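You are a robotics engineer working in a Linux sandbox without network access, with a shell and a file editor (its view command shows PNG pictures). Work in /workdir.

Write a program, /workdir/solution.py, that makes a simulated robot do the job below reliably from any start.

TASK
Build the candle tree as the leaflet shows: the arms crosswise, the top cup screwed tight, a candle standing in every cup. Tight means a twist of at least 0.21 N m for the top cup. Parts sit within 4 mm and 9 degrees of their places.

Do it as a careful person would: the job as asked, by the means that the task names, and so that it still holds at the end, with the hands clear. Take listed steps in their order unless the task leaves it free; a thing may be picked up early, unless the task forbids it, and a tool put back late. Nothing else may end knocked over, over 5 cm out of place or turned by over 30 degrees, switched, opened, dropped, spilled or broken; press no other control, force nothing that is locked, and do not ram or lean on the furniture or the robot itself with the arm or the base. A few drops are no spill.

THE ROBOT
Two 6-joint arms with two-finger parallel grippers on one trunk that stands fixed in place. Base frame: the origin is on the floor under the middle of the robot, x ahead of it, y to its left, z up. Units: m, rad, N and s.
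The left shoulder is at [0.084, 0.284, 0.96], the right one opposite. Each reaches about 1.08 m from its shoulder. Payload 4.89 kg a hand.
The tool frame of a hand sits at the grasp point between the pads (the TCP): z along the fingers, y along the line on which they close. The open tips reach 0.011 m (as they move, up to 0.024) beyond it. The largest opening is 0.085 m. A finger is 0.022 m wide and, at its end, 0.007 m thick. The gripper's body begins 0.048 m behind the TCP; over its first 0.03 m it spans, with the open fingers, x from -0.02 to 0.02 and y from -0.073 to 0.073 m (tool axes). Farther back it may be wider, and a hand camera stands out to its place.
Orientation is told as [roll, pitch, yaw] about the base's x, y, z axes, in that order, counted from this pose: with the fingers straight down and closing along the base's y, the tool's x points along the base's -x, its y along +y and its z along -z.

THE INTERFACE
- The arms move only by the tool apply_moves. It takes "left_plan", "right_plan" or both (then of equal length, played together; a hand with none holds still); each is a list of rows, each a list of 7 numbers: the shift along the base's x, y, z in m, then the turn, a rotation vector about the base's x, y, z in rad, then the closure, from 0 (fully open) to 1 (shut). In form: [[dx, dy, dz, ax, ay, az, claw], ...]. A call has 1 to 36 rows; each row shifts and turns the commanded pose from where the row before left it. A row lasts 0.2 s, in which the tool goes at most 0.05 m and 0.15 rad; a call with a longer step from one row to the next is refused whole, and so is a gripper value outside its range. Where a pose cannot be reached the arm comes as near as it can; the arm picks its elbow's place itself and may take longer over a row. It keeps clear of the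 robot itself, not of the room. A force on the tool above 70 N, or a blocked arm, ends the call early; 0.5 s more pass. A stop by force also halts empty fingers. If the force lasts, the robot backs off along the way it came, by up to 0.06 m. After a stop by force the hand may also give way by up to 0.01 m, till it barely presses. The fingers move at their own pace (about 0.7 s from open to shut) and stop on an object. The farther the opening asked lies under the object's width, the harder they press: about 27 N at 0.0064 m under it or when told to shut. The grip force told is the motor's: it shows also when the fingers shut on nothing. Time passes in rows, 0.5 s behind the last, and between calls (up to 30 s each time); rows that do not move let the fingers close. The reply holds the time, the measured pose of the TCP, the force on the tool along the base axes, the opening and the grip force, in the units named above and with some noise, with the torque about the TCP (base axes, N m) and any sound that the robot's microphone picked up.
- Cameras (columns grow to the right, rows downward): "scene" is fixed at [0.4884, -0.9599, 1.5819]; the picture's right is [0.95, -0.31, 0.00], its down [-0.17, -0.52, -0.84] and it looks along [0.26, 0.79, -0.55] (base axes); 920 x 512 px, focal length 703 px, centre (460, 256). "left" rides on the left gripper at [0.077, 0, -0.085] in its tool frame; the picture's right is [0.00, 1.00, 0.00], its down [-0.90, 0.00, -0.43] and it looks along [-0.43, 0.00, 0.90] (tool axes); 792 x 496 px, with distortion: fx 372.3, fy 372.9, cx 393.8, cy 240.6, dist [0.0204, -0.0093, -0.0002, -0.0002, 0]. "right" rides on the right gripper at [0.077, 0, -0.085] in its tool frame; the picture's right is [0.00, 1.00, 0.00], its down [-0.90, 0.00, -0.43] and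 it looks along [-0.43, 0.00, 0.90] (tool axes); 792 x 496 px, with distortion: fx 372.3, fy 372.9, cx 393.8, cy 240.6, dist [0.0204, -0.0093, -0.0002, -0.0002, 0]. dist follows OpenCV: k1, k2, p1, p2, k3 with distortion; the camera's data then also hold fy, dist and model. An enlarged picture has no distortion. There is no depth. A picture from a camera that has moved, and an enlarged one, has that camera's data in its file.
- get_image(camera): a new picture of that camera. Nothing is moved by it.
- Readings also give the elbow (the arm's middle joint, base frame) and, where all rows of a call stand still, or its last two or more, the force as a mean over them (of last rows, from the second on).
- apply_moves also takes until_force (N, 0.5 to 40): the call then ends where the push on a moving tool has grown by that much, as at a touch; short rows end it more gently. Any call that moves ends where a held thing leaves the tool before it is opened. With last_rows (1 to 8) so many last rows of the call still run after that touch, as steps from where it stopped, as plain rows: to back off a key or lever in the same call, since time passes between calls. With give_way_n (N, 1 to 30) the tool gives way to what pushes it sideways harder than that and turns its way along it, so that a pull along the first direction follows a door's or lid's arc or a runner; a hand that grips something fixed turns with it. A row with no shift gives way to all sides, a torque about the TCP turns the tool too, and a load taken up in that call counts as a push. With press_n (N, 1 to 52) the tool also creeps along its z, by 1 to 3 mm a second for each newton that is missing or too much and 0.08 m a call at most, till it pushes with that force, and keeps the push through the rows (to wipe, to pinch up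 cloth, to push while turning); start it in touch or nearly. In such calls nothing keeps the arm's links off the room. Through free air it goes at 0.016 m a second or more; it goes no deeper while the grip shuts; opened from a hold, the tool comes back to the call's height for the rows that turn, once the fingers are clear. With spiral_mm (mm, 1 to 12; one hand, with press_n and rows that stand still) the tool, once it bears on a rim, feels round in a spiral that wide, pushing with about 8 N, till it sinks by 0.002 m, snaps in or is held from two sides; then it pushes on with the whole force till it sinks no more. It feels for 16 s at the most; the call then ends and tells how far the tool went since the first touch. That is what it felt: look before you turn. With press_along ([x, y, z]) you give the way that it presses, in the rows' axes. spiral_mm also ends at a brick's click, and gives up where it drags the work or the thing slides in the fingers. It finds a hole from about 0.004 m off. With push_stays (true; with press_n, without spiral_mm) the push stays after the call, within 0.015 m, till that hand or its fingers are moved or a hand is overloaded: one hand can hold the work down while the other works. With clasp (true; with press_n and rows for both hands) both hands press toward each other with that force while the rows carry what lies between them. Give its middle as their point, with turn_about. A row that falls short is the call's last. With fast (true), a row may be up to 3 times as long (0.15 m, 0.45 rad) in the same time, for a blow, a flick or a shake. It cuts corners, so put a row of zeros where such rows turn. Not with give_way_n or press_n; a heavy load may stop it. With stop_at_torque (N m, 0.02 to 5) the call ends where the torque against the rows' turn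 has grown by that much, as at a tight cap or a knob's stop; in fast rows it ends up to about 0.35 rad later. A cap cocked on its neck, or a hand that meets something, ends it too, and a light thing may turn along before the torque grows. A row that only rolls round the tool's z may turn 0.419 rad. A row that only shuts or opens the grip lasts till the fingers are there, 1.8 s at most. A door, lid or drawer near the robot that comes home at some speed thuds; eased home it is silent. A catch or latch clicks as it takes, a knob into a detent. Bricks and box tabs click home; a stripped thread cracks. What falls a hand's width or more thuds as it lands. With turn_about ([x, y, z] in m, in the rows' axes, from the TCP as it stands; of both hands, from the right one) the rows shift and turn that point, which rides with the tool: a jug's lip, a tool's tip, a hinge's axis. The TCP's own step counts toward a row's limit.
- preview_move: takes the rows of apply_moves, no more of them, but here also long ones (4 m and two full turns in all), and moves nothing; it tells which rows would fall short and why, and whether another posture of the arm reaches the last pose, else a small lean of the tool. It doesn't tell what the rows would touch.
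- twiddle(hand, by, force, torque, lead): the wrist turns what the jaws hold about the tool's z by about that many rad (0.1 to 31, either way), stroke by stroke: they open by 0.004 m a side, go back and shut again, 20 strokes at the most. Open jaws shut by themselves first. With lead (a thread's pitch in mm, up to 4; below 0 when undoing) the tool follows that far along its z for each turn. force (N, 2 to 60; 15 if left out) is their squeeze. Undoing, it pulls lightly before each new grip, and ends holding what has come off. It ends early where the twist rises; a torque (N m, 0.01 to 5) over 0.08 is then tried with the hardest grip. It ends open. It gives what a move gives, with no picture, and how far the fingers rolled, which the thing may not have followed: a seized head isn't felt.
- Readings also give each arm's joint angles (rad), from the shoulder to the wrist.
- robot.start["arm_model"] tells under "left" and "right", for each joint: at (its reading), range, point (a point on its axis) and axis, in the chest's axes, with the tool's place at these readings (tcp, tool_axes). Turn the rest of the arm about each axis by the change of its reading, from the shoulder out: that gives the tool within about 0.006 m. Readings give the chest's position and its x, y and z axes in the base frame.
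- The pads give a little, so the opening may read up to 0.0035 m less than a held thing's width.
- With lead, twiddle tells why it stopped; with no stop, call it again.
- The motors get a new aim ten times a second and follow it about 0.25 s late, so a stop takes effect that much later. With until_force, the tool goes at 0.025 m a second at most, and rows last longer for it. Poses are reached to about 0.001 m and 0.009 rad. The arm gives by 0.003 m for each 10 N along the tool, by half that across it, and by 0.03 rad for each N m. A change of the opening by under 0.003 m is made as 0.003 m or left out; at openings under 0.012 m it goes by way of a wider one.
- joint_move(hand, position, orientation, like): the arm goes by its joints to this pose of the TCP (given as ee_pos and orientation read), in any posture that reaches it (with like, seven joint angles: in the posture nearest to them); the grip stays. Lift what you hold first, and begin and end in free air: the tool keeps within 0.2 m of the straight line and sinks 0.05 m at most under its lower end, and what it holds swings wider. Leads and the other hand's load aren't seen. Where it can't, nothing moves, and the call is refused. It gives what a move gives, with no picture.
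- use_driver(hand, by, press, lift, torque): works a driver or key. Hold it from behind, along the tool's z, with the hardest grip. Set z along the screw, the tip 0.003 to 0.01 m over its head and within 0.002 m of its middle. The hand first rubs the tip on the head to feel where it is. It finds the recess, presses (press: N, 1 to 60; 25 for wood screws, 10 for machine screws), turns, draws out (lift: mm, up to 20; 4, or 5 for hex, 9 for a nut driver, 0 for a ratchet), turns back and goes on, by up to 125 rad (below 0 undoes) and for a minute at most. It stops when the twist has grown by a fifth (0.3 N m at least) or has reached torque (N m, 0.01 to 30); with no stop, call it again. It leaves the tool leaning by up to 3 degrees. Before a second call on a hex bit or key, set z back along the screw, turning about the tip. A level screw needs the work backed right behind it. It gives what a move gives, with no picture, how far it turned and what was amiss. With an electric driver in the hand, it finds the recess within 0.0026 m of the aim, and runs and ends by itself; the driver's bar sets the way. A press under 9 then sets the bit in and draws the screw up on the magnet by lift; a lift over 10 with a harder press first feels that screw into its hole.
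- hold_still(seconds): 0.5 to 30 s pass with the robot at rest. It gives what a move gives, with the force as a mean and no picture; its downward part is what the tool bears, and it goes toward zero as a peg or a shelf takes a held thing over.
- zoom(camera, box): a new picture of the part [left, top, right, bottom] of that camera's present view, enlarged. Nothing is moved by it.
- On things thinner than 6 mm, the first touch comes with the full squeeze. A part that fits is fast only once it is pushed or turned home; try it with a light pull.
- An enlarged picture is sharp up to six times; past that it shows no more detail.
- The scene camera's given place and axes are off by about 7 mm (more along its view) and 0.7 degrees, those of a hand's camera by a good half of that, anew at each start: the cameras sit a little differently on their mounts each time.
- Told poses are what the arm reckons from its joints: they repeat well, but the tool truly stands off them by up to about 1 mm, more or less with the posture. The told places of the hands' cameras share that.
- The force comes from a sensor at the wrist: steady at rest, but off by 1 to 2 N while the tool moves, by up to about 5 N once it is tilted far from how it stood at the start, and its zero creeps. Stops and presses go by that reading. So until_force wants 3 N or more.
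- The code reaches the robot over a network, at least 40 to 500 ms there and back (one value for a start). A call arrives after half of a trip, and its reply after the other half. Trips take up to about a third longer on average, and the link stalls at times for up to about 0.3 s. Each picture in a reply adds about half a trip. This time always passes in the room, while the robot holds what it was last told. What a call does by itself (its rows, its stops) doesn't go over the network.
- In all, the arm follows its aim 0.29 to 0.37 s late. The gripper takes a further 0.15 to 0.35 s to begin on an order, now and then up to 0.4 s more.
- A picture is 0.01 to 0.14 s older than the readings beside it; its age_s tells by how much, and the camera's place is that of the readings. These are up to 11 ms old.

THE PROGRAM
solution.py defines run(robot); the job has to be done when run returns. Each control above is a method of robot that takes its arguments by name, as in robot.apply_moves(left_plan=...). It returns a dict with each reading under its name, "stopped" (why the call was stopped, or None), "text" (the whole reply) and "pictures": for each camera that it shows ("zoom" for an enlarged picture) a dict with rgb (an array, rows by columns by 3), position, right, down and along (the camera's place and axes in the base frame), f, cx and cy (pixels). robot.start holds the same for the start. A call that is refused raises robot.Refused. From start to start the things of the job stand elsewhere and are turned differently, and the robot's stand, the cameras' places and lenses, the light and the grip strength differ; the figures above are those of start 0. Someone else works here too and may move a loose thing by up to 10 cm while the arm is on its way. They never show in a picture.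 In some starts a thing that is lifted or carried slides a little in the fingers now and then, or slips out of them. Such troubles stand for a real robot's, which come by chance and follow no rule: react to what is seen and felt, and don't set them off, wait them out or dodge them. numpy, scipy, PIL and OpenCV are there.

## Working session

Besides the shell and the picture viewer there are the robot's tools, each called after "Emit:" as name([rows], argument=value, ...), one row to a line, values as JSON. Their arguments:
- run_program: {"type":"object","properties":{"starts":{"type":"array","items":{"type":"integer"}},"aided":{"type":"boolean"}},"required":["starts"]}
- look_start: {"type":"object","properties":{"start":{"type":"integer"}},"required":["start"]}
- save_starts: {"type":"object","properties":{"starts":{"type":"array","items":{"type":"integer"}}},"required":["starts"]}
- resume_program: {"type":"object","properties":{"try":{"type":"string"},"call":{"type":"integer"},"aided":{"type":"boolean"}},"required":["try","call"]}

Start 0 reads:
time: 0.0
left_ee_pos: [0.6757, 0.3934, 1.0675]
left_orientation: [0.0, -0.001, 0.0]
left_force: [0.0, 0.0, 0.0]
left_ft_torque: [0.0, 0.0, 0.0]
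left_finger_gap: 0.0852
left_grip_force: 0.0
left_joint angles: [-0.176, 0.271, 0.0, 1.454, 1.726, 1.571, -0.176]
left_elbow: [0.1729, 0.4331, 1.3699]
right_ee_pos: [0.6054, -0.1844, 1.0467]
right_orientation: [0.0, 0.0, -0.002]
right_force: [0.0, 0.0, 0.0]
right_ft_torque: [0.0, 0.0, 0.0]
right_finger_gap: 0.0852
right_grip_force: 0.0
right_joint angles: [0.182, 0.229, 0.0, 1.56, 1.789, 1.571, 0.182]
right_elbow: [0.1541, -0.3961, 1.3741]
chest position: [-0.0001, -0.0001, 0.9601]
chest axes: [[1.0, -0.0004, 0.0], [0.0004, 1.0, 0.0], [0.0, 0.0, 1.0]]
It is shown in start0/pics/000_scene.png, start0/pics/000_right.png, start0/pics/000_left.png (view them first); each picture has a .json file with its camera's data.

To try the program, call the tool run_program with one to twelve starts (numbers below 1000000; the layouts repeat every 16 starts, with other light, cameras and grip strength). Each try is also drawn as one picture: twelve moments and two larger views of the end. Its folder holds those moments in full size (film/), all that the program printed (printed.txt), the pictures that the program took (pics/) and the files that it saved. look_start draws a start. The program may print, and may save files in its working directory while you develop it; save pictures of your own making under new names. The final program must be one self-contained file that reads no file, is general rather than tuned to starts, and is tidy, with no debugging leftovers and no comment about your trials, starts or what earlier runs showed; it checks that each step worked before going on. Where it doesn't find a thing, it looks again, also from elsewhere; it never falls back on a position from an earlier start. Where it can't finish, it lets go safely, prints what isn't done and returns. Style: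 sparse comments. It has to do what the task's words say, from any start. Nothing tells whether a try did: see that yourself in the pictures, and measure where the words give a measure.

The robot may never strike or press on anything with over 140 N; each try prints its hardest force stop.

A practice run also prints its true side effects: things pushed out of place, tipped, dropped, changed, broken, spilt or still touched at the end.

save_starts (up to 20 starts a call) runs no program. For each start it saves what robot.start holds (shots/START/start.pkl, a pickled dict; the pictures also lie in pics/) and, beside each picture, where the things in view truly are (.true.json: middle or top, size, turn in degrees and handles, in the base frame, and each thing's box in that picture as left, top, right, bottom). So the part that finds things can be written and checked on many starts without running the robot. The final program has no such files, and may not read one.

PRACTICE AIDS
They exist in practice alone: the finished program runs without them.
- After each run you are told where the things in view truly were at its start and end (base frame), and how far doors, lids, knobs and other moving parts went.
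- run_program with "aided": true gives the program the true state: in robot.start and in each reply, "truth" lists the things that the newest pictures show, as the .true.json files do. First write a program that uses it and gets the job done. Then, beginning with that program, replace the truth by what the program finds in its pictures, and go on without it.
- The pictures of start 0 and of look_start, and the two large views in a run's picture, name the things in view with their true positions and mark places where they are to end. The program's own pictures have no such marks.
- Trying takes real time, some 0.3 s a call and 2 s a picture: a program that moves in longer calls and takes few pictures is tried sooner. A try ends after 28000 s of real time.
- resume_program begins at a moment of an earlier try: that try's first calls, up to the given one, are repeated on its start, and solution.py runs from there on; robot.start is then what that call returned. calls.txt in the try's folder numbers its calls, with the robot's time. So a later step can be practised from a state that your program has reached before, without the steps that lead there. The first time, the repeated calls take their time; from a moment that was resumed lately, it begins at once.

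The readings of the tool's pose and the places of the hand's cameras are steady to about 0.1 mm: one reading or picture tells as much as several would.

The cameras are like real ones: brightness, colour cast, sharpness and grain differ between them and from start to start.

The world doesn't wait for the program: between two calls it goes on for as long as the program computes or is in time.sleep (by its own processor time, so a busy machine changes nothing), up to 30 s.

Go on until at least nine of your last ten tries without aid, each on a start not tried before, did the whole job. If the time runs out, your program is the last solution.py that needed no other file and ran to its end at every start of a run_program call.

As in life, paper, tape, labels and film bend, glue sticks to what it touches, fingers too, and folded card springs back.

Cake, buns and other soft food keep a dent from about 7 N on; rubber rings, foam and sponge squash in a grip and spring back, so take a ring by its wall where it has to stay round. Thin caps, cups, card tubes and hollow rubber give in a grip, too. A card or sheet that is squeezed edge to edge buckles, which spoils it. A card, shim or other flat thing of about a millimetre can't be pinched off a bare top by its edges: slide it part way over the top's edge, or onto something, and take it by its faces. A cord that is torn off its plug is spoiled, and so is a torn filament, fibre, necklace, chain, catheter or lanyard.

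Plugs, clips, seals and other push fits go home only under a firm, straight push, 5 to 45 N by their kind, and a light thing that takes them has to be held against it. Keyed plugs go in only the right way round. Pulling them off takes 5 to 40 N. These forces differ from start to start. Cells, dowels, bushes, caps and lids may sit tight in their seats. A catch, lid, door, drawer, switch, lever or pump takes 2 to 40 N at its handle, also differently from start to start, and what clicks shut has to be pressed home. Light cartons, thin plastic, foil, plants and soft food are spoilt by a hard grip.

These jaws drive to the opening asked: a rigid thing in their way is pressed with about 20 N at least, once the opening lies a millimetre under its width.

```bash
cd /workdir; ls -laR . | head -60; cat start0/pics/*.json
```

```text
.:
total 16
drwxr-xr-x  4 agent agent 4096 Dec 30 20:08 .
drwxr-xr-x 22 root  root  4096 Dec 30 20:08 ..
drwxr-xr-x  2 agent agent 4096 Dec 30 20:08 pics
drwxr-xr-x  3 agent agent 4096 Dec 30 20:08 start0

./pics:
total 8
drwxr-xr-x 2 agent agent 4096 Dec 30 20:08 .
drwxr-xr-x 4 agent agent 4096 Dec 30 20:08 ..

./start0:
total 12
drwxr-xr-x 3 agent agent 4096 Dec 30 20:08 .
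drwxr-xr-x 4 agent agent 4096 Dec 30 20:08 ..
drwxr-xr-x 2 agent agent 4096 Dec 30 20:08 pics

./start0/pics:
total 1696
drwxr-xr-x 2 agent agent   4096 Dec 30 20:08 .
drwxr-xr-x 3 agent agent   4096 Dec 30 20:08 ..
-rw-r--r-- 1 agent agent    273 Jan  1  1970 000_left.json
-rw-r--r-- 1 agent agent 454896 Jan  1  1970 000_left.png
-rw-r--r-- 1 agent agent    277 Jan  1  1970 000_right.json
-rw-r--r-- 1 agent agent 519139 Jan  1  1970 000_right.png
-rw-r--r-- 1 agent agent    199 Jan  1  1970 000_scene.json
-rw-r--r-- 1 agent agent 733193 Jan  1  1970 000_scene.png
{"position": [0.5989, 0.3932, 1.1524], "right": [0.0011, 1.0, 0.0004], "down": [0.9024, -0.0011, 0.4309], "along": [0.4309, -0.0, -0.9024], "f": 372.3, "cx": 393.8, "cy": 240.6, "fy": 372.9, "dist": [0.0204, -0.0093, -0.0002, -0.0002, 0], "model": "radial", "age_s": 0.024}{"position": [0.5285, -0.1855, 1.1317], "right": [0.002, 1.0, -0.0001], "down": [0.9029, -0.0019, 0.4298], "along": [0.4298, -0.0011, -0.9029], "f": 372.3, "cx": 393.8, "cy": 240.6, "fy": 372.9, "dist": [0.0204, -0.0093, -0.0002, -0.0002, 0], "model": "radial", "age_s": 0.042}{"position": [0.4884, -0.9599, 1.5819], "right": [0.9497, -0.3131, 0.0], "down": [-0.1722, -0.5222, -0.8352], "along": [0.2615, 0.7932, -0.5499], "f": 703.4, "cx": 460.0, "cy": 256.0, "age_s": 0.054}
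```

View /workdir/start0/pics/000_scene.png

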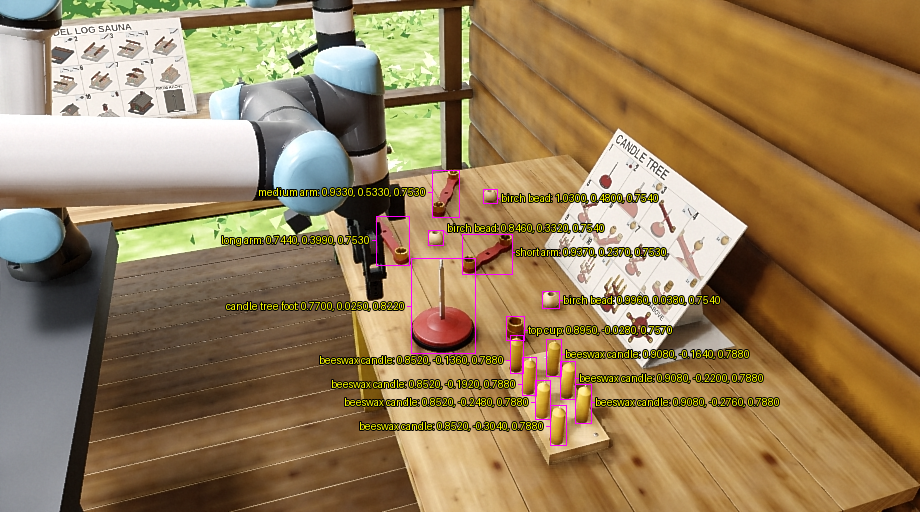

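View /workdir/start0/pics/000_right.png

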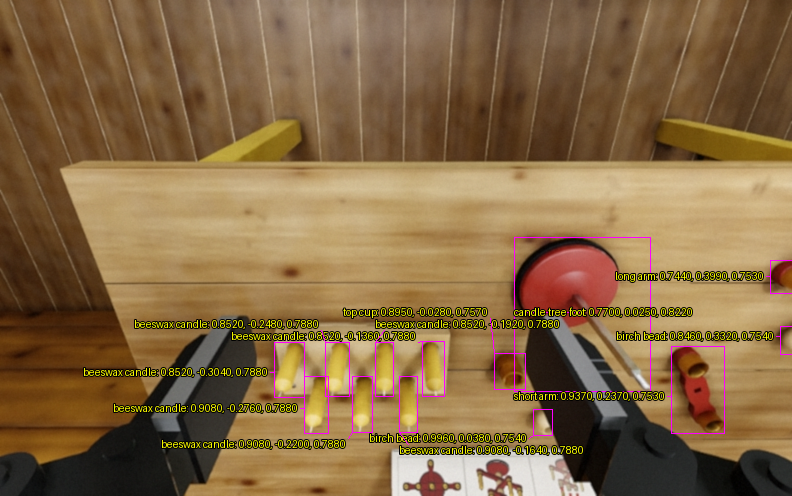

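View /workdir/start0/pics/000_left.png

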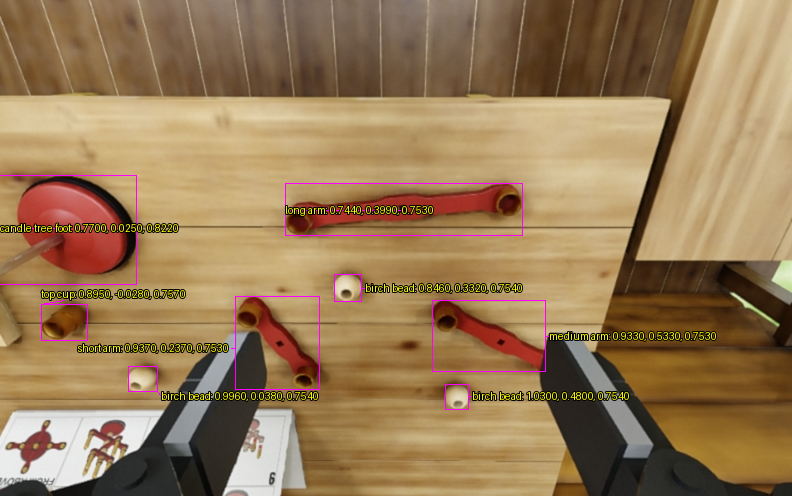

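Emit:
save_starts(starts=[0,1,2,3,4,5,6,7,8,9,10,11,12,13,14,15])

```text
shots/0: start.pkl, pics/000_scene.true.json, pics/000_right.true.json, pics/000_left.true.json
shots/1: start.pkl, pics/000_scene.true.json, pics/000_right.true.json, pics/000_left.true.json
shots/2: start.pkl, pics/000_scene.true.json, pics/000_right.true.json, pics/000_left.true.json
shots/3: start.pkl, pics/000_scene.true.json, pics/000_right.true.json, pics/000_left.true.json
shots/4: start.pkl, pics/000_scene.true.json, pics/000_right.true.json, pics/000_left.true.json
shots/5: start.pkl, pics/000_scene.true.json, pics/000_right.true.json, pics/000_left.true.json
shots/6: start.pkl, pics/000_scene.true.json, pics/000_right.true.json, pics/000_left.true.json
shots/7: start.pkl, pics/000_scene.true.json, pics/000_right.true.json, pics/000_left.true.json
shots/8: start.pkl, pics/000_scene.true.json, pics/000_right.true.json, pics/000_left.true.json
shots/9: start.pkl, pics/000_scene.true.json, pics/000_right.true.json, pics/000_left.true.json
shots/10: start.pkl, pics/000_scene.true.json, pics/000_right.true.json, pics/000_left.true.json
shots/11: start.pkl, pics/000_scene.true.json, pics/000_right.true.json, pics/000_left.true.json
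shots/12: start.pkl, pics/000_scene.true.json, pics/000_right.true.json, pics/000_left.true.json
shots/13: start.pkl, pics/000_scene.true.json, pics/000_right.true.json, pics/000_left.true.json
shots/14: start.pkl, pics/000_scene.true.json, pics/000_right.true.json, pics/000_left.true.json
shots/15: start.pkl, pics/000_scene.true.json, pics/000_right.true.json, pics/000_left.true.json
```

```bash
cd /workdir; nproc; free -g; python3 -c "import cv2, scipy, numpy, sys; print(cv2.__version__, scipy.__version__, numpy.__version__, sys.version)"; pip list 2>/dev/null | head -50
cat > solution.py <<'EOF'
import pickle
from PIL import Image
def run(robot):
    print(robot.start.keys())
    print(robot.start['text'])
    print(robot.start['arm_model'])
    print([m for m in dir(robot) if not m.startswith('_')])
    r = robot.zoom(camera='scene', box=[530,120,760,380])
    print(r['text'])
    r = robot.zoom(camera='scene', box=[560,125,700,250])
    r = robot.zoom(camera='scene', box=[620,170,750,290])
    r = robot.zoom(camera='scene', box=[540,200,680,320])
    r = robot.zoom(camera='scene', box=[590,250,720,370])
    r = robot.zoom(camera='scene', box=[380,240,540,360])
    print({k:v for k,v in r['pictures']['zoom'].items() if k!='rgb'}, r['pictures']['zoom']['rgb'].shape)
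EOF
```

```text
2
               total        used        free      shared  buff/cache   available
Mem:               3           0           3           0           0           3
Swap:              0           0           0
4.12.0 1.16.1 2.3.5 3.13.15 (main, Aug  5 2026, 12:25:43) [GCC 15.3.0]
```

Emit:
run_program(starts=[0], aided=true)

```text
start 0: the program ran to its end; ended at 0 s after 6 calls; force stops 0; side effects: none; picture: runs/002_start0/film.png
truly, at the start (base frame, m): candle tree foot middle [0.77, 0.025, 0.822], turned 0.0 degrees; birch bead middle [0.996, 0.038, 0.754], turned -60.0 degrees; long arm middle [0.744, 0.399, 0.753], turned -84.0 degrees; birch bead middle [1.03, 0.48, 0.754], turned -18.0 degrees; medium arm middle [0.933, 0.533, 0.753], turned -119.0 degrees; birch bead middle [0.846, 0.332, 0.754], turned -171.0 degrees; short arm middle [0.937, 0.237, 0.753], turned 30.0 degrees; beeswax candle middle [0.852, -0.136, 0.788], turned -90.0 degrees; beeswax candle middle [0.852, -0.192, 0.788], turned -90.0 degrees; beeswax candle middle [0.852, -0.248, 0.788], turned -90.0 degrees; beeswax candle middle [0.852, -0.304, 0.788], turned -90.0 degrees; beeswax candle middle [0.908, -0.164, 0.788], turned -90.0 degrees; beeswax candle middle [0.908, -0.22, 0.788], turned -90.0 degrees; beeswax candle middle [0.908, -0.276, 0.788], turned -90.0 degrees; top cup middle [0.895, -0.028, 0.757], turned -79.0 degrees
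truly, at the end (base frame, m): candle tree foot middle [0.77, 0.025, 0.822], turned 0.0 degrees; birch bead middle [0.996, 0.038, 0.754], turned -60.0 degrees; long arm middle [0.744, 0.399, 0.753], turned -84.0 degrees; birch bead middle [1.03, 0.48, 0.754], turned -18.0 degrees; medium arm middle [0.933, 0.533, 0.753], turned -119.0 degrees; birch bead middle [0.846, 0.332, 0.754], turned -171.0 degrees; short arm middle [0.937, 0.237, 0.753], turned 30.0 degrees; beeswax candle middle [0.852, -0.136, 0.788], turned -90.0 degrees; beeswax candle middle [0.852, -0.192, 0.788], turned -90.0 degrees; beeswax candle middle [0.852, -0.248, 0.788], turned -90.0 degrees; beeswax candle middle [0.852, -0.304, 0.788], turned -90.0 degrees; beeswax candle middle [0.908, -0.164, 0.788], turned -90.0 degrees; beeswax candle middle [0.908, -0.22, 0.788], turned -90.0 degrees; beeswax candle middle [0.908, -0.276, 0.788], turned -90.0 degrees; top cup middle [0.895, -0.028, 0.757], turned -79.0 degrees
0.6757, 0.3934, 1.0675]
left_orientation: [0.0, -0.001, 0.0]
left_force: [0.0, 0.0, 0.0]
left_ft_torque: [0.0, 0.0, 0.0]
left_finger_gap: 0.0852
left_grip_force: 0.0
left_joint angles: [-0.176, 0.271, 0.0, 1.454, 1.726, 1.571, -0.176]
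left_elbow: [0.1729, 0.4331, 1.3699]
right_ee_pos: [0.6054, -0.1844, 1.0467]
right_orientation: [0.0, 0.0, -0.002]
right_force: [0.0, 0.0, 0.0]
right_ft_torque: [0.0, 0.0, 0.0]
right_finger_gap: 0.0852
right_grip_force: 0.0
right_joint angles: [0.182, 0.229, 0.0, 1.56, 1.789, 1.571, 0.182]
right_elbow: [0.1541, -0.3961, 1.3741]
chest position: [-0.0001, -0.0001, 0.9601]
chest axes: [[1.0, -0.0004, 0.0], [0.0004, 1.0, 0.0], [0.0, 0.0, 1.0]]
{'left': {'at': [-0.17645, 0.27053, 0.0, 1.45386, 1.72543, 1.5708, -0.17645], 'range': [[-2.96706, 2.96706], [-1.65806, 1.95477], [0.0, 0.0], [0.03491, 2.86234], [-1.15192, 4.76475], [-2.96706, 2.96706], [-3.05433, 3.05433]], 'point': [[0.06, 0.42, 0.0], [0.0842, 0.2841, 0.0], [0.0842, 0.2841, 0.0], [0.1731, 0.433, 0.4095], [0.5544, 0.501, 0.3496], [0.5767, 0.376, 0.3496], [0.6753, 0.3936, 0.2496]], 'axis': [[0.0, 0.0, -1.0], [-0.1755, 0.9845, 0.0], [0.0, 0.0, 0.0], [-0.1755, 0.9845, 0.0], [0.1755, -0.9845, 0.0], [0.9845, 0.1755, 0.001], [-0.0009, -0.0002, 1.0]], 'slides': [False, False, False, False, False, False, False], 'tcp': [0.6754, 0.3936, 0.1076], 'tool_axes': [[-1.0, 0.0, -0.0009], [0.0, 1.0, 0.0002], [0.0009, 0.0002, -1.0]]}, 'right': {'at': [0.18099, 0.22916, 0.0, 1.56067, 1.78949, 1.57115, 0.18169], 'range': [[-2.96706, 2.96706], [-1.65806, 1.95477], [0.0, 0.0], [0.03491, 2.86234], [-1.15192, 4.76475], [-2.96706, 2.96706], [-3.05433, 3.05433]], 'point': [[0.06, -0.42, 0.0], [0.0352, -0.2843, 0.0], [0.0352, -0.2843, 0.0], [0.1537, -0.3957, 0.4139], [0.5301, -0.3269, 0.3287], [0.5072, -0.2019, 0.3287], [0.6056, -0.184, 0.2287]], 'axis': [[0.0, 0.0, 1.0], [-0.18, 0.9837, 0.0], [0.0, 0.0, 0.0], [-0.18, 0.9837, 0.0], [0.18, -0.9837, 0.0], [-0.9837, -0.18, 0.0003], [-0.0003, -0.0004, -1.0]], 'slides': [False, False, False, False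, False, False, False], 'tcp': [0.6055, -0.184, 0.0866], 'tool_axes': [[-1.0, 0.0007, 0.0003], [0.0007, 1.0, -0.0004], [-0.0003, -0.0004, -1.0]]}}
['Refused', 'start']
1.97 times; it has an f, cx and cy of its own
{'position': array([ 0.4884, -0.9599,  1.5819]), 'right': array([ 0.9497, -0.3131,  0.    ]), 'down': array([-0.1722, -0.5222, -0.8352]), 'along': array([ 0.2615,  0.7932, -0.5499]), 'f': 3001.0, 'cx': 460.0, 'cy': 68.3, 'age_s': 0.038} (512, 920, 3)
```

```bash
cd /workdir; ls -R runs/002_start0 | head -50; cat runs/002_start0/printed.txt | head -10; cat shots/0/pics/000_scene.true.json
```

```text
runs/002_start0:
calls.txt
film
film.png
pics
printed.txt
solution.py

runs/002_start0/film:
00_0s.png
01_0s.png
02_0s.png
03_0s.png
04_0s.png
05_0s.png
06_0s.png
07_0s.png
08_0s.png
09_0s.png
10_0s.png
11_0s.png

runs/002_start0/pics:
000_left.json
000_left.png
000_right.json
000_right.png
000_scene.json
000_scene.png
001_zoom.json
001_zoom.png
002_zoom.json
002_zoom.png
003_zoom.json
003_zoom.png
004_zoom.json
004_zoom.png
005_zoom.json
005_zoom.png
006_zoom.json
006_zoom.png
dict_keys(['stopped', 'text', 'time', 'left_ee_pos', 'left_orientation', 'left_force', 'left_ft_torque', 'left_finger_gap', 'left_grip_force', 'left_joint angles', 'left_elbow', 'right_ee_pos', 'right_orientation', 'right_force', 'right_ft_torque', 'right_finger_gap', 'right_grip_force', 'right_joint angles', 'right_elbow', 'chest position', 'chest axes', 'truth', 'pictures', 'arm_model'])
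time: 0.0
left_ee_pos: [0.6757, 0.3934, 1.0675]
left_orientation: [0.0, -0.001, 0.0]
left_force: [0.0, 0.0, 0.0]
left_ft_torque: [0.0, 0.0, 0.0]
left_finger_gap: 0.0852
left_grip_force: 0.0
left_joint angles: [-0.176, 0.271, 0.0, 1.454, 1.726, 1.571, -0.176]
left_elbow: [0.1729, 0.4331, 1.3699]
{"time_s": 0.0, "things": [{"name": "candle tree foot", "centre": [0.77, 0.025, 0.822], "size": [0.12, 0.12, 0.165], "yaw": 0.0, "tilt": 0, "foot_top_z": [0.74, 0.905], "box": [411, 258, 475, 353]}, {"name": "birch bead", "centre": [0.996, 0.038, 0.754], "size": [0.033, 0.031, 0.028], "yaw": -60.0, "tilt": 0, "foot_top_z": [0.74, 0.768], "box": [542, 291, 559, 308]}, {"name": "long arm", "centre": [0.744, 0.399, 0.753], "size": [0.258, 0.028, 0.027], "yaw": -84.0, "tilt": 0, "foot_top_z": [0.74, 0.767], "box": [376, 216, 409, 265]}, {"name": "birch bead", "centre": [1.03, 0.48, 0.754], "size": [0.033, 0.031, 0.028], "yaw": -18.0, "tilt": 0, "foot_top_z": [0.74, 0.768], "box": [483, 189, 497, 203]}, {"name": "medium arm", "centre": [0.933, 0.533, 0.753], "size": [0.204, 0.028, 0.027], "yaw": -119.0, "tilt": 0, "foot_top_z": [0.74, 0.767], "box": [432, 170, 459, 217]}, {"name": "birch bead", "centre": [0.846, 0.332, 0.754], "size": [0.033, 0.031, 0.028], "yaw": -171.0, "tilt": 0, "foot_top_z": [0.74, 0.768], "box": [428, 230, 443, 245]}, {"name": "short arm", "centre": [0.937, 0.237, 0.753], "size": [0.148, 0.028, 0.027], "yaw": 30.0, "tilt": 0, "foot_top_z": [0.74, 0.767], "box": [462, 234, 512, 274]}, {"name": "beeswax candle", "centre": [0.852, -0.136, 0.788], "size": [0.02, 0.02, 0.084], "yaw": -90.0, "tilt": 0, "foot_top_z": [0.746, 0.83], "box": [510, 335, 523, 373]}, {"name": "beeswax candle", "centre": [0.852, -0.192, 0.788], "size": [0.02, 0.02, 0.084], "yaw": -90.0, "tilt":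 0, "foot_top_z": [0.746, 0.83], "box": [522, 357, 536, 395]}, {"name": "beeswax candle", "centre": [0.852, -0.248, 0.788], "size": [0.02, 0.02, 0.084], "yaw": -90.0, "tilt": 0, "foot_top_z": [0.746, 0.83], "box": [535, 380, 550, 419]}, {"name": "beeswax candle", "centre": [0.852, -0.304, 0.788], "size": [0.02, 0.02, 0.084], "yaw": -90.0, "tilt": 0, "foot_top_z": [0.746, 0.83], "box": [550, 405, 566, 445]}, {"name": "beeswax candle", "centre": [0.908, -0.164, 0.788], "size": [0.02, 0.02, 0.084], "yaw": -90.0, "tilt": 0, "foot_top_z": [0.746, 0.83], "box": [546, 339, 561, 376]}, {"name": "beeswax candle", "centre": [0.908, -0.22, 0.788], "size": [0.02, 0.02, 0.084], "yaw": -90.0, "tilt": 0, "foot_top_z": [0.746, 0.83], "box": [560, 361, 575, 399]}, {"name": "beeswax candle", "centre": [0.908, -0.276, 0.788], "size": [0.02, 0.02, 0.084], "yaw": -90.0, "tilt": 0, "foot_top_z": [0.746, 0.83], "box": [575, 384, 591, 423]}, {"name": "top cup", "centre": [0.895, -0.028, 0.757], "size": [0.032, 0.032, 0.035], "yaw": -79.0, "tilt": 0, "foot_top_z": [0.74, 0.775], "box": [506, 316, 524, 340]}]}
```

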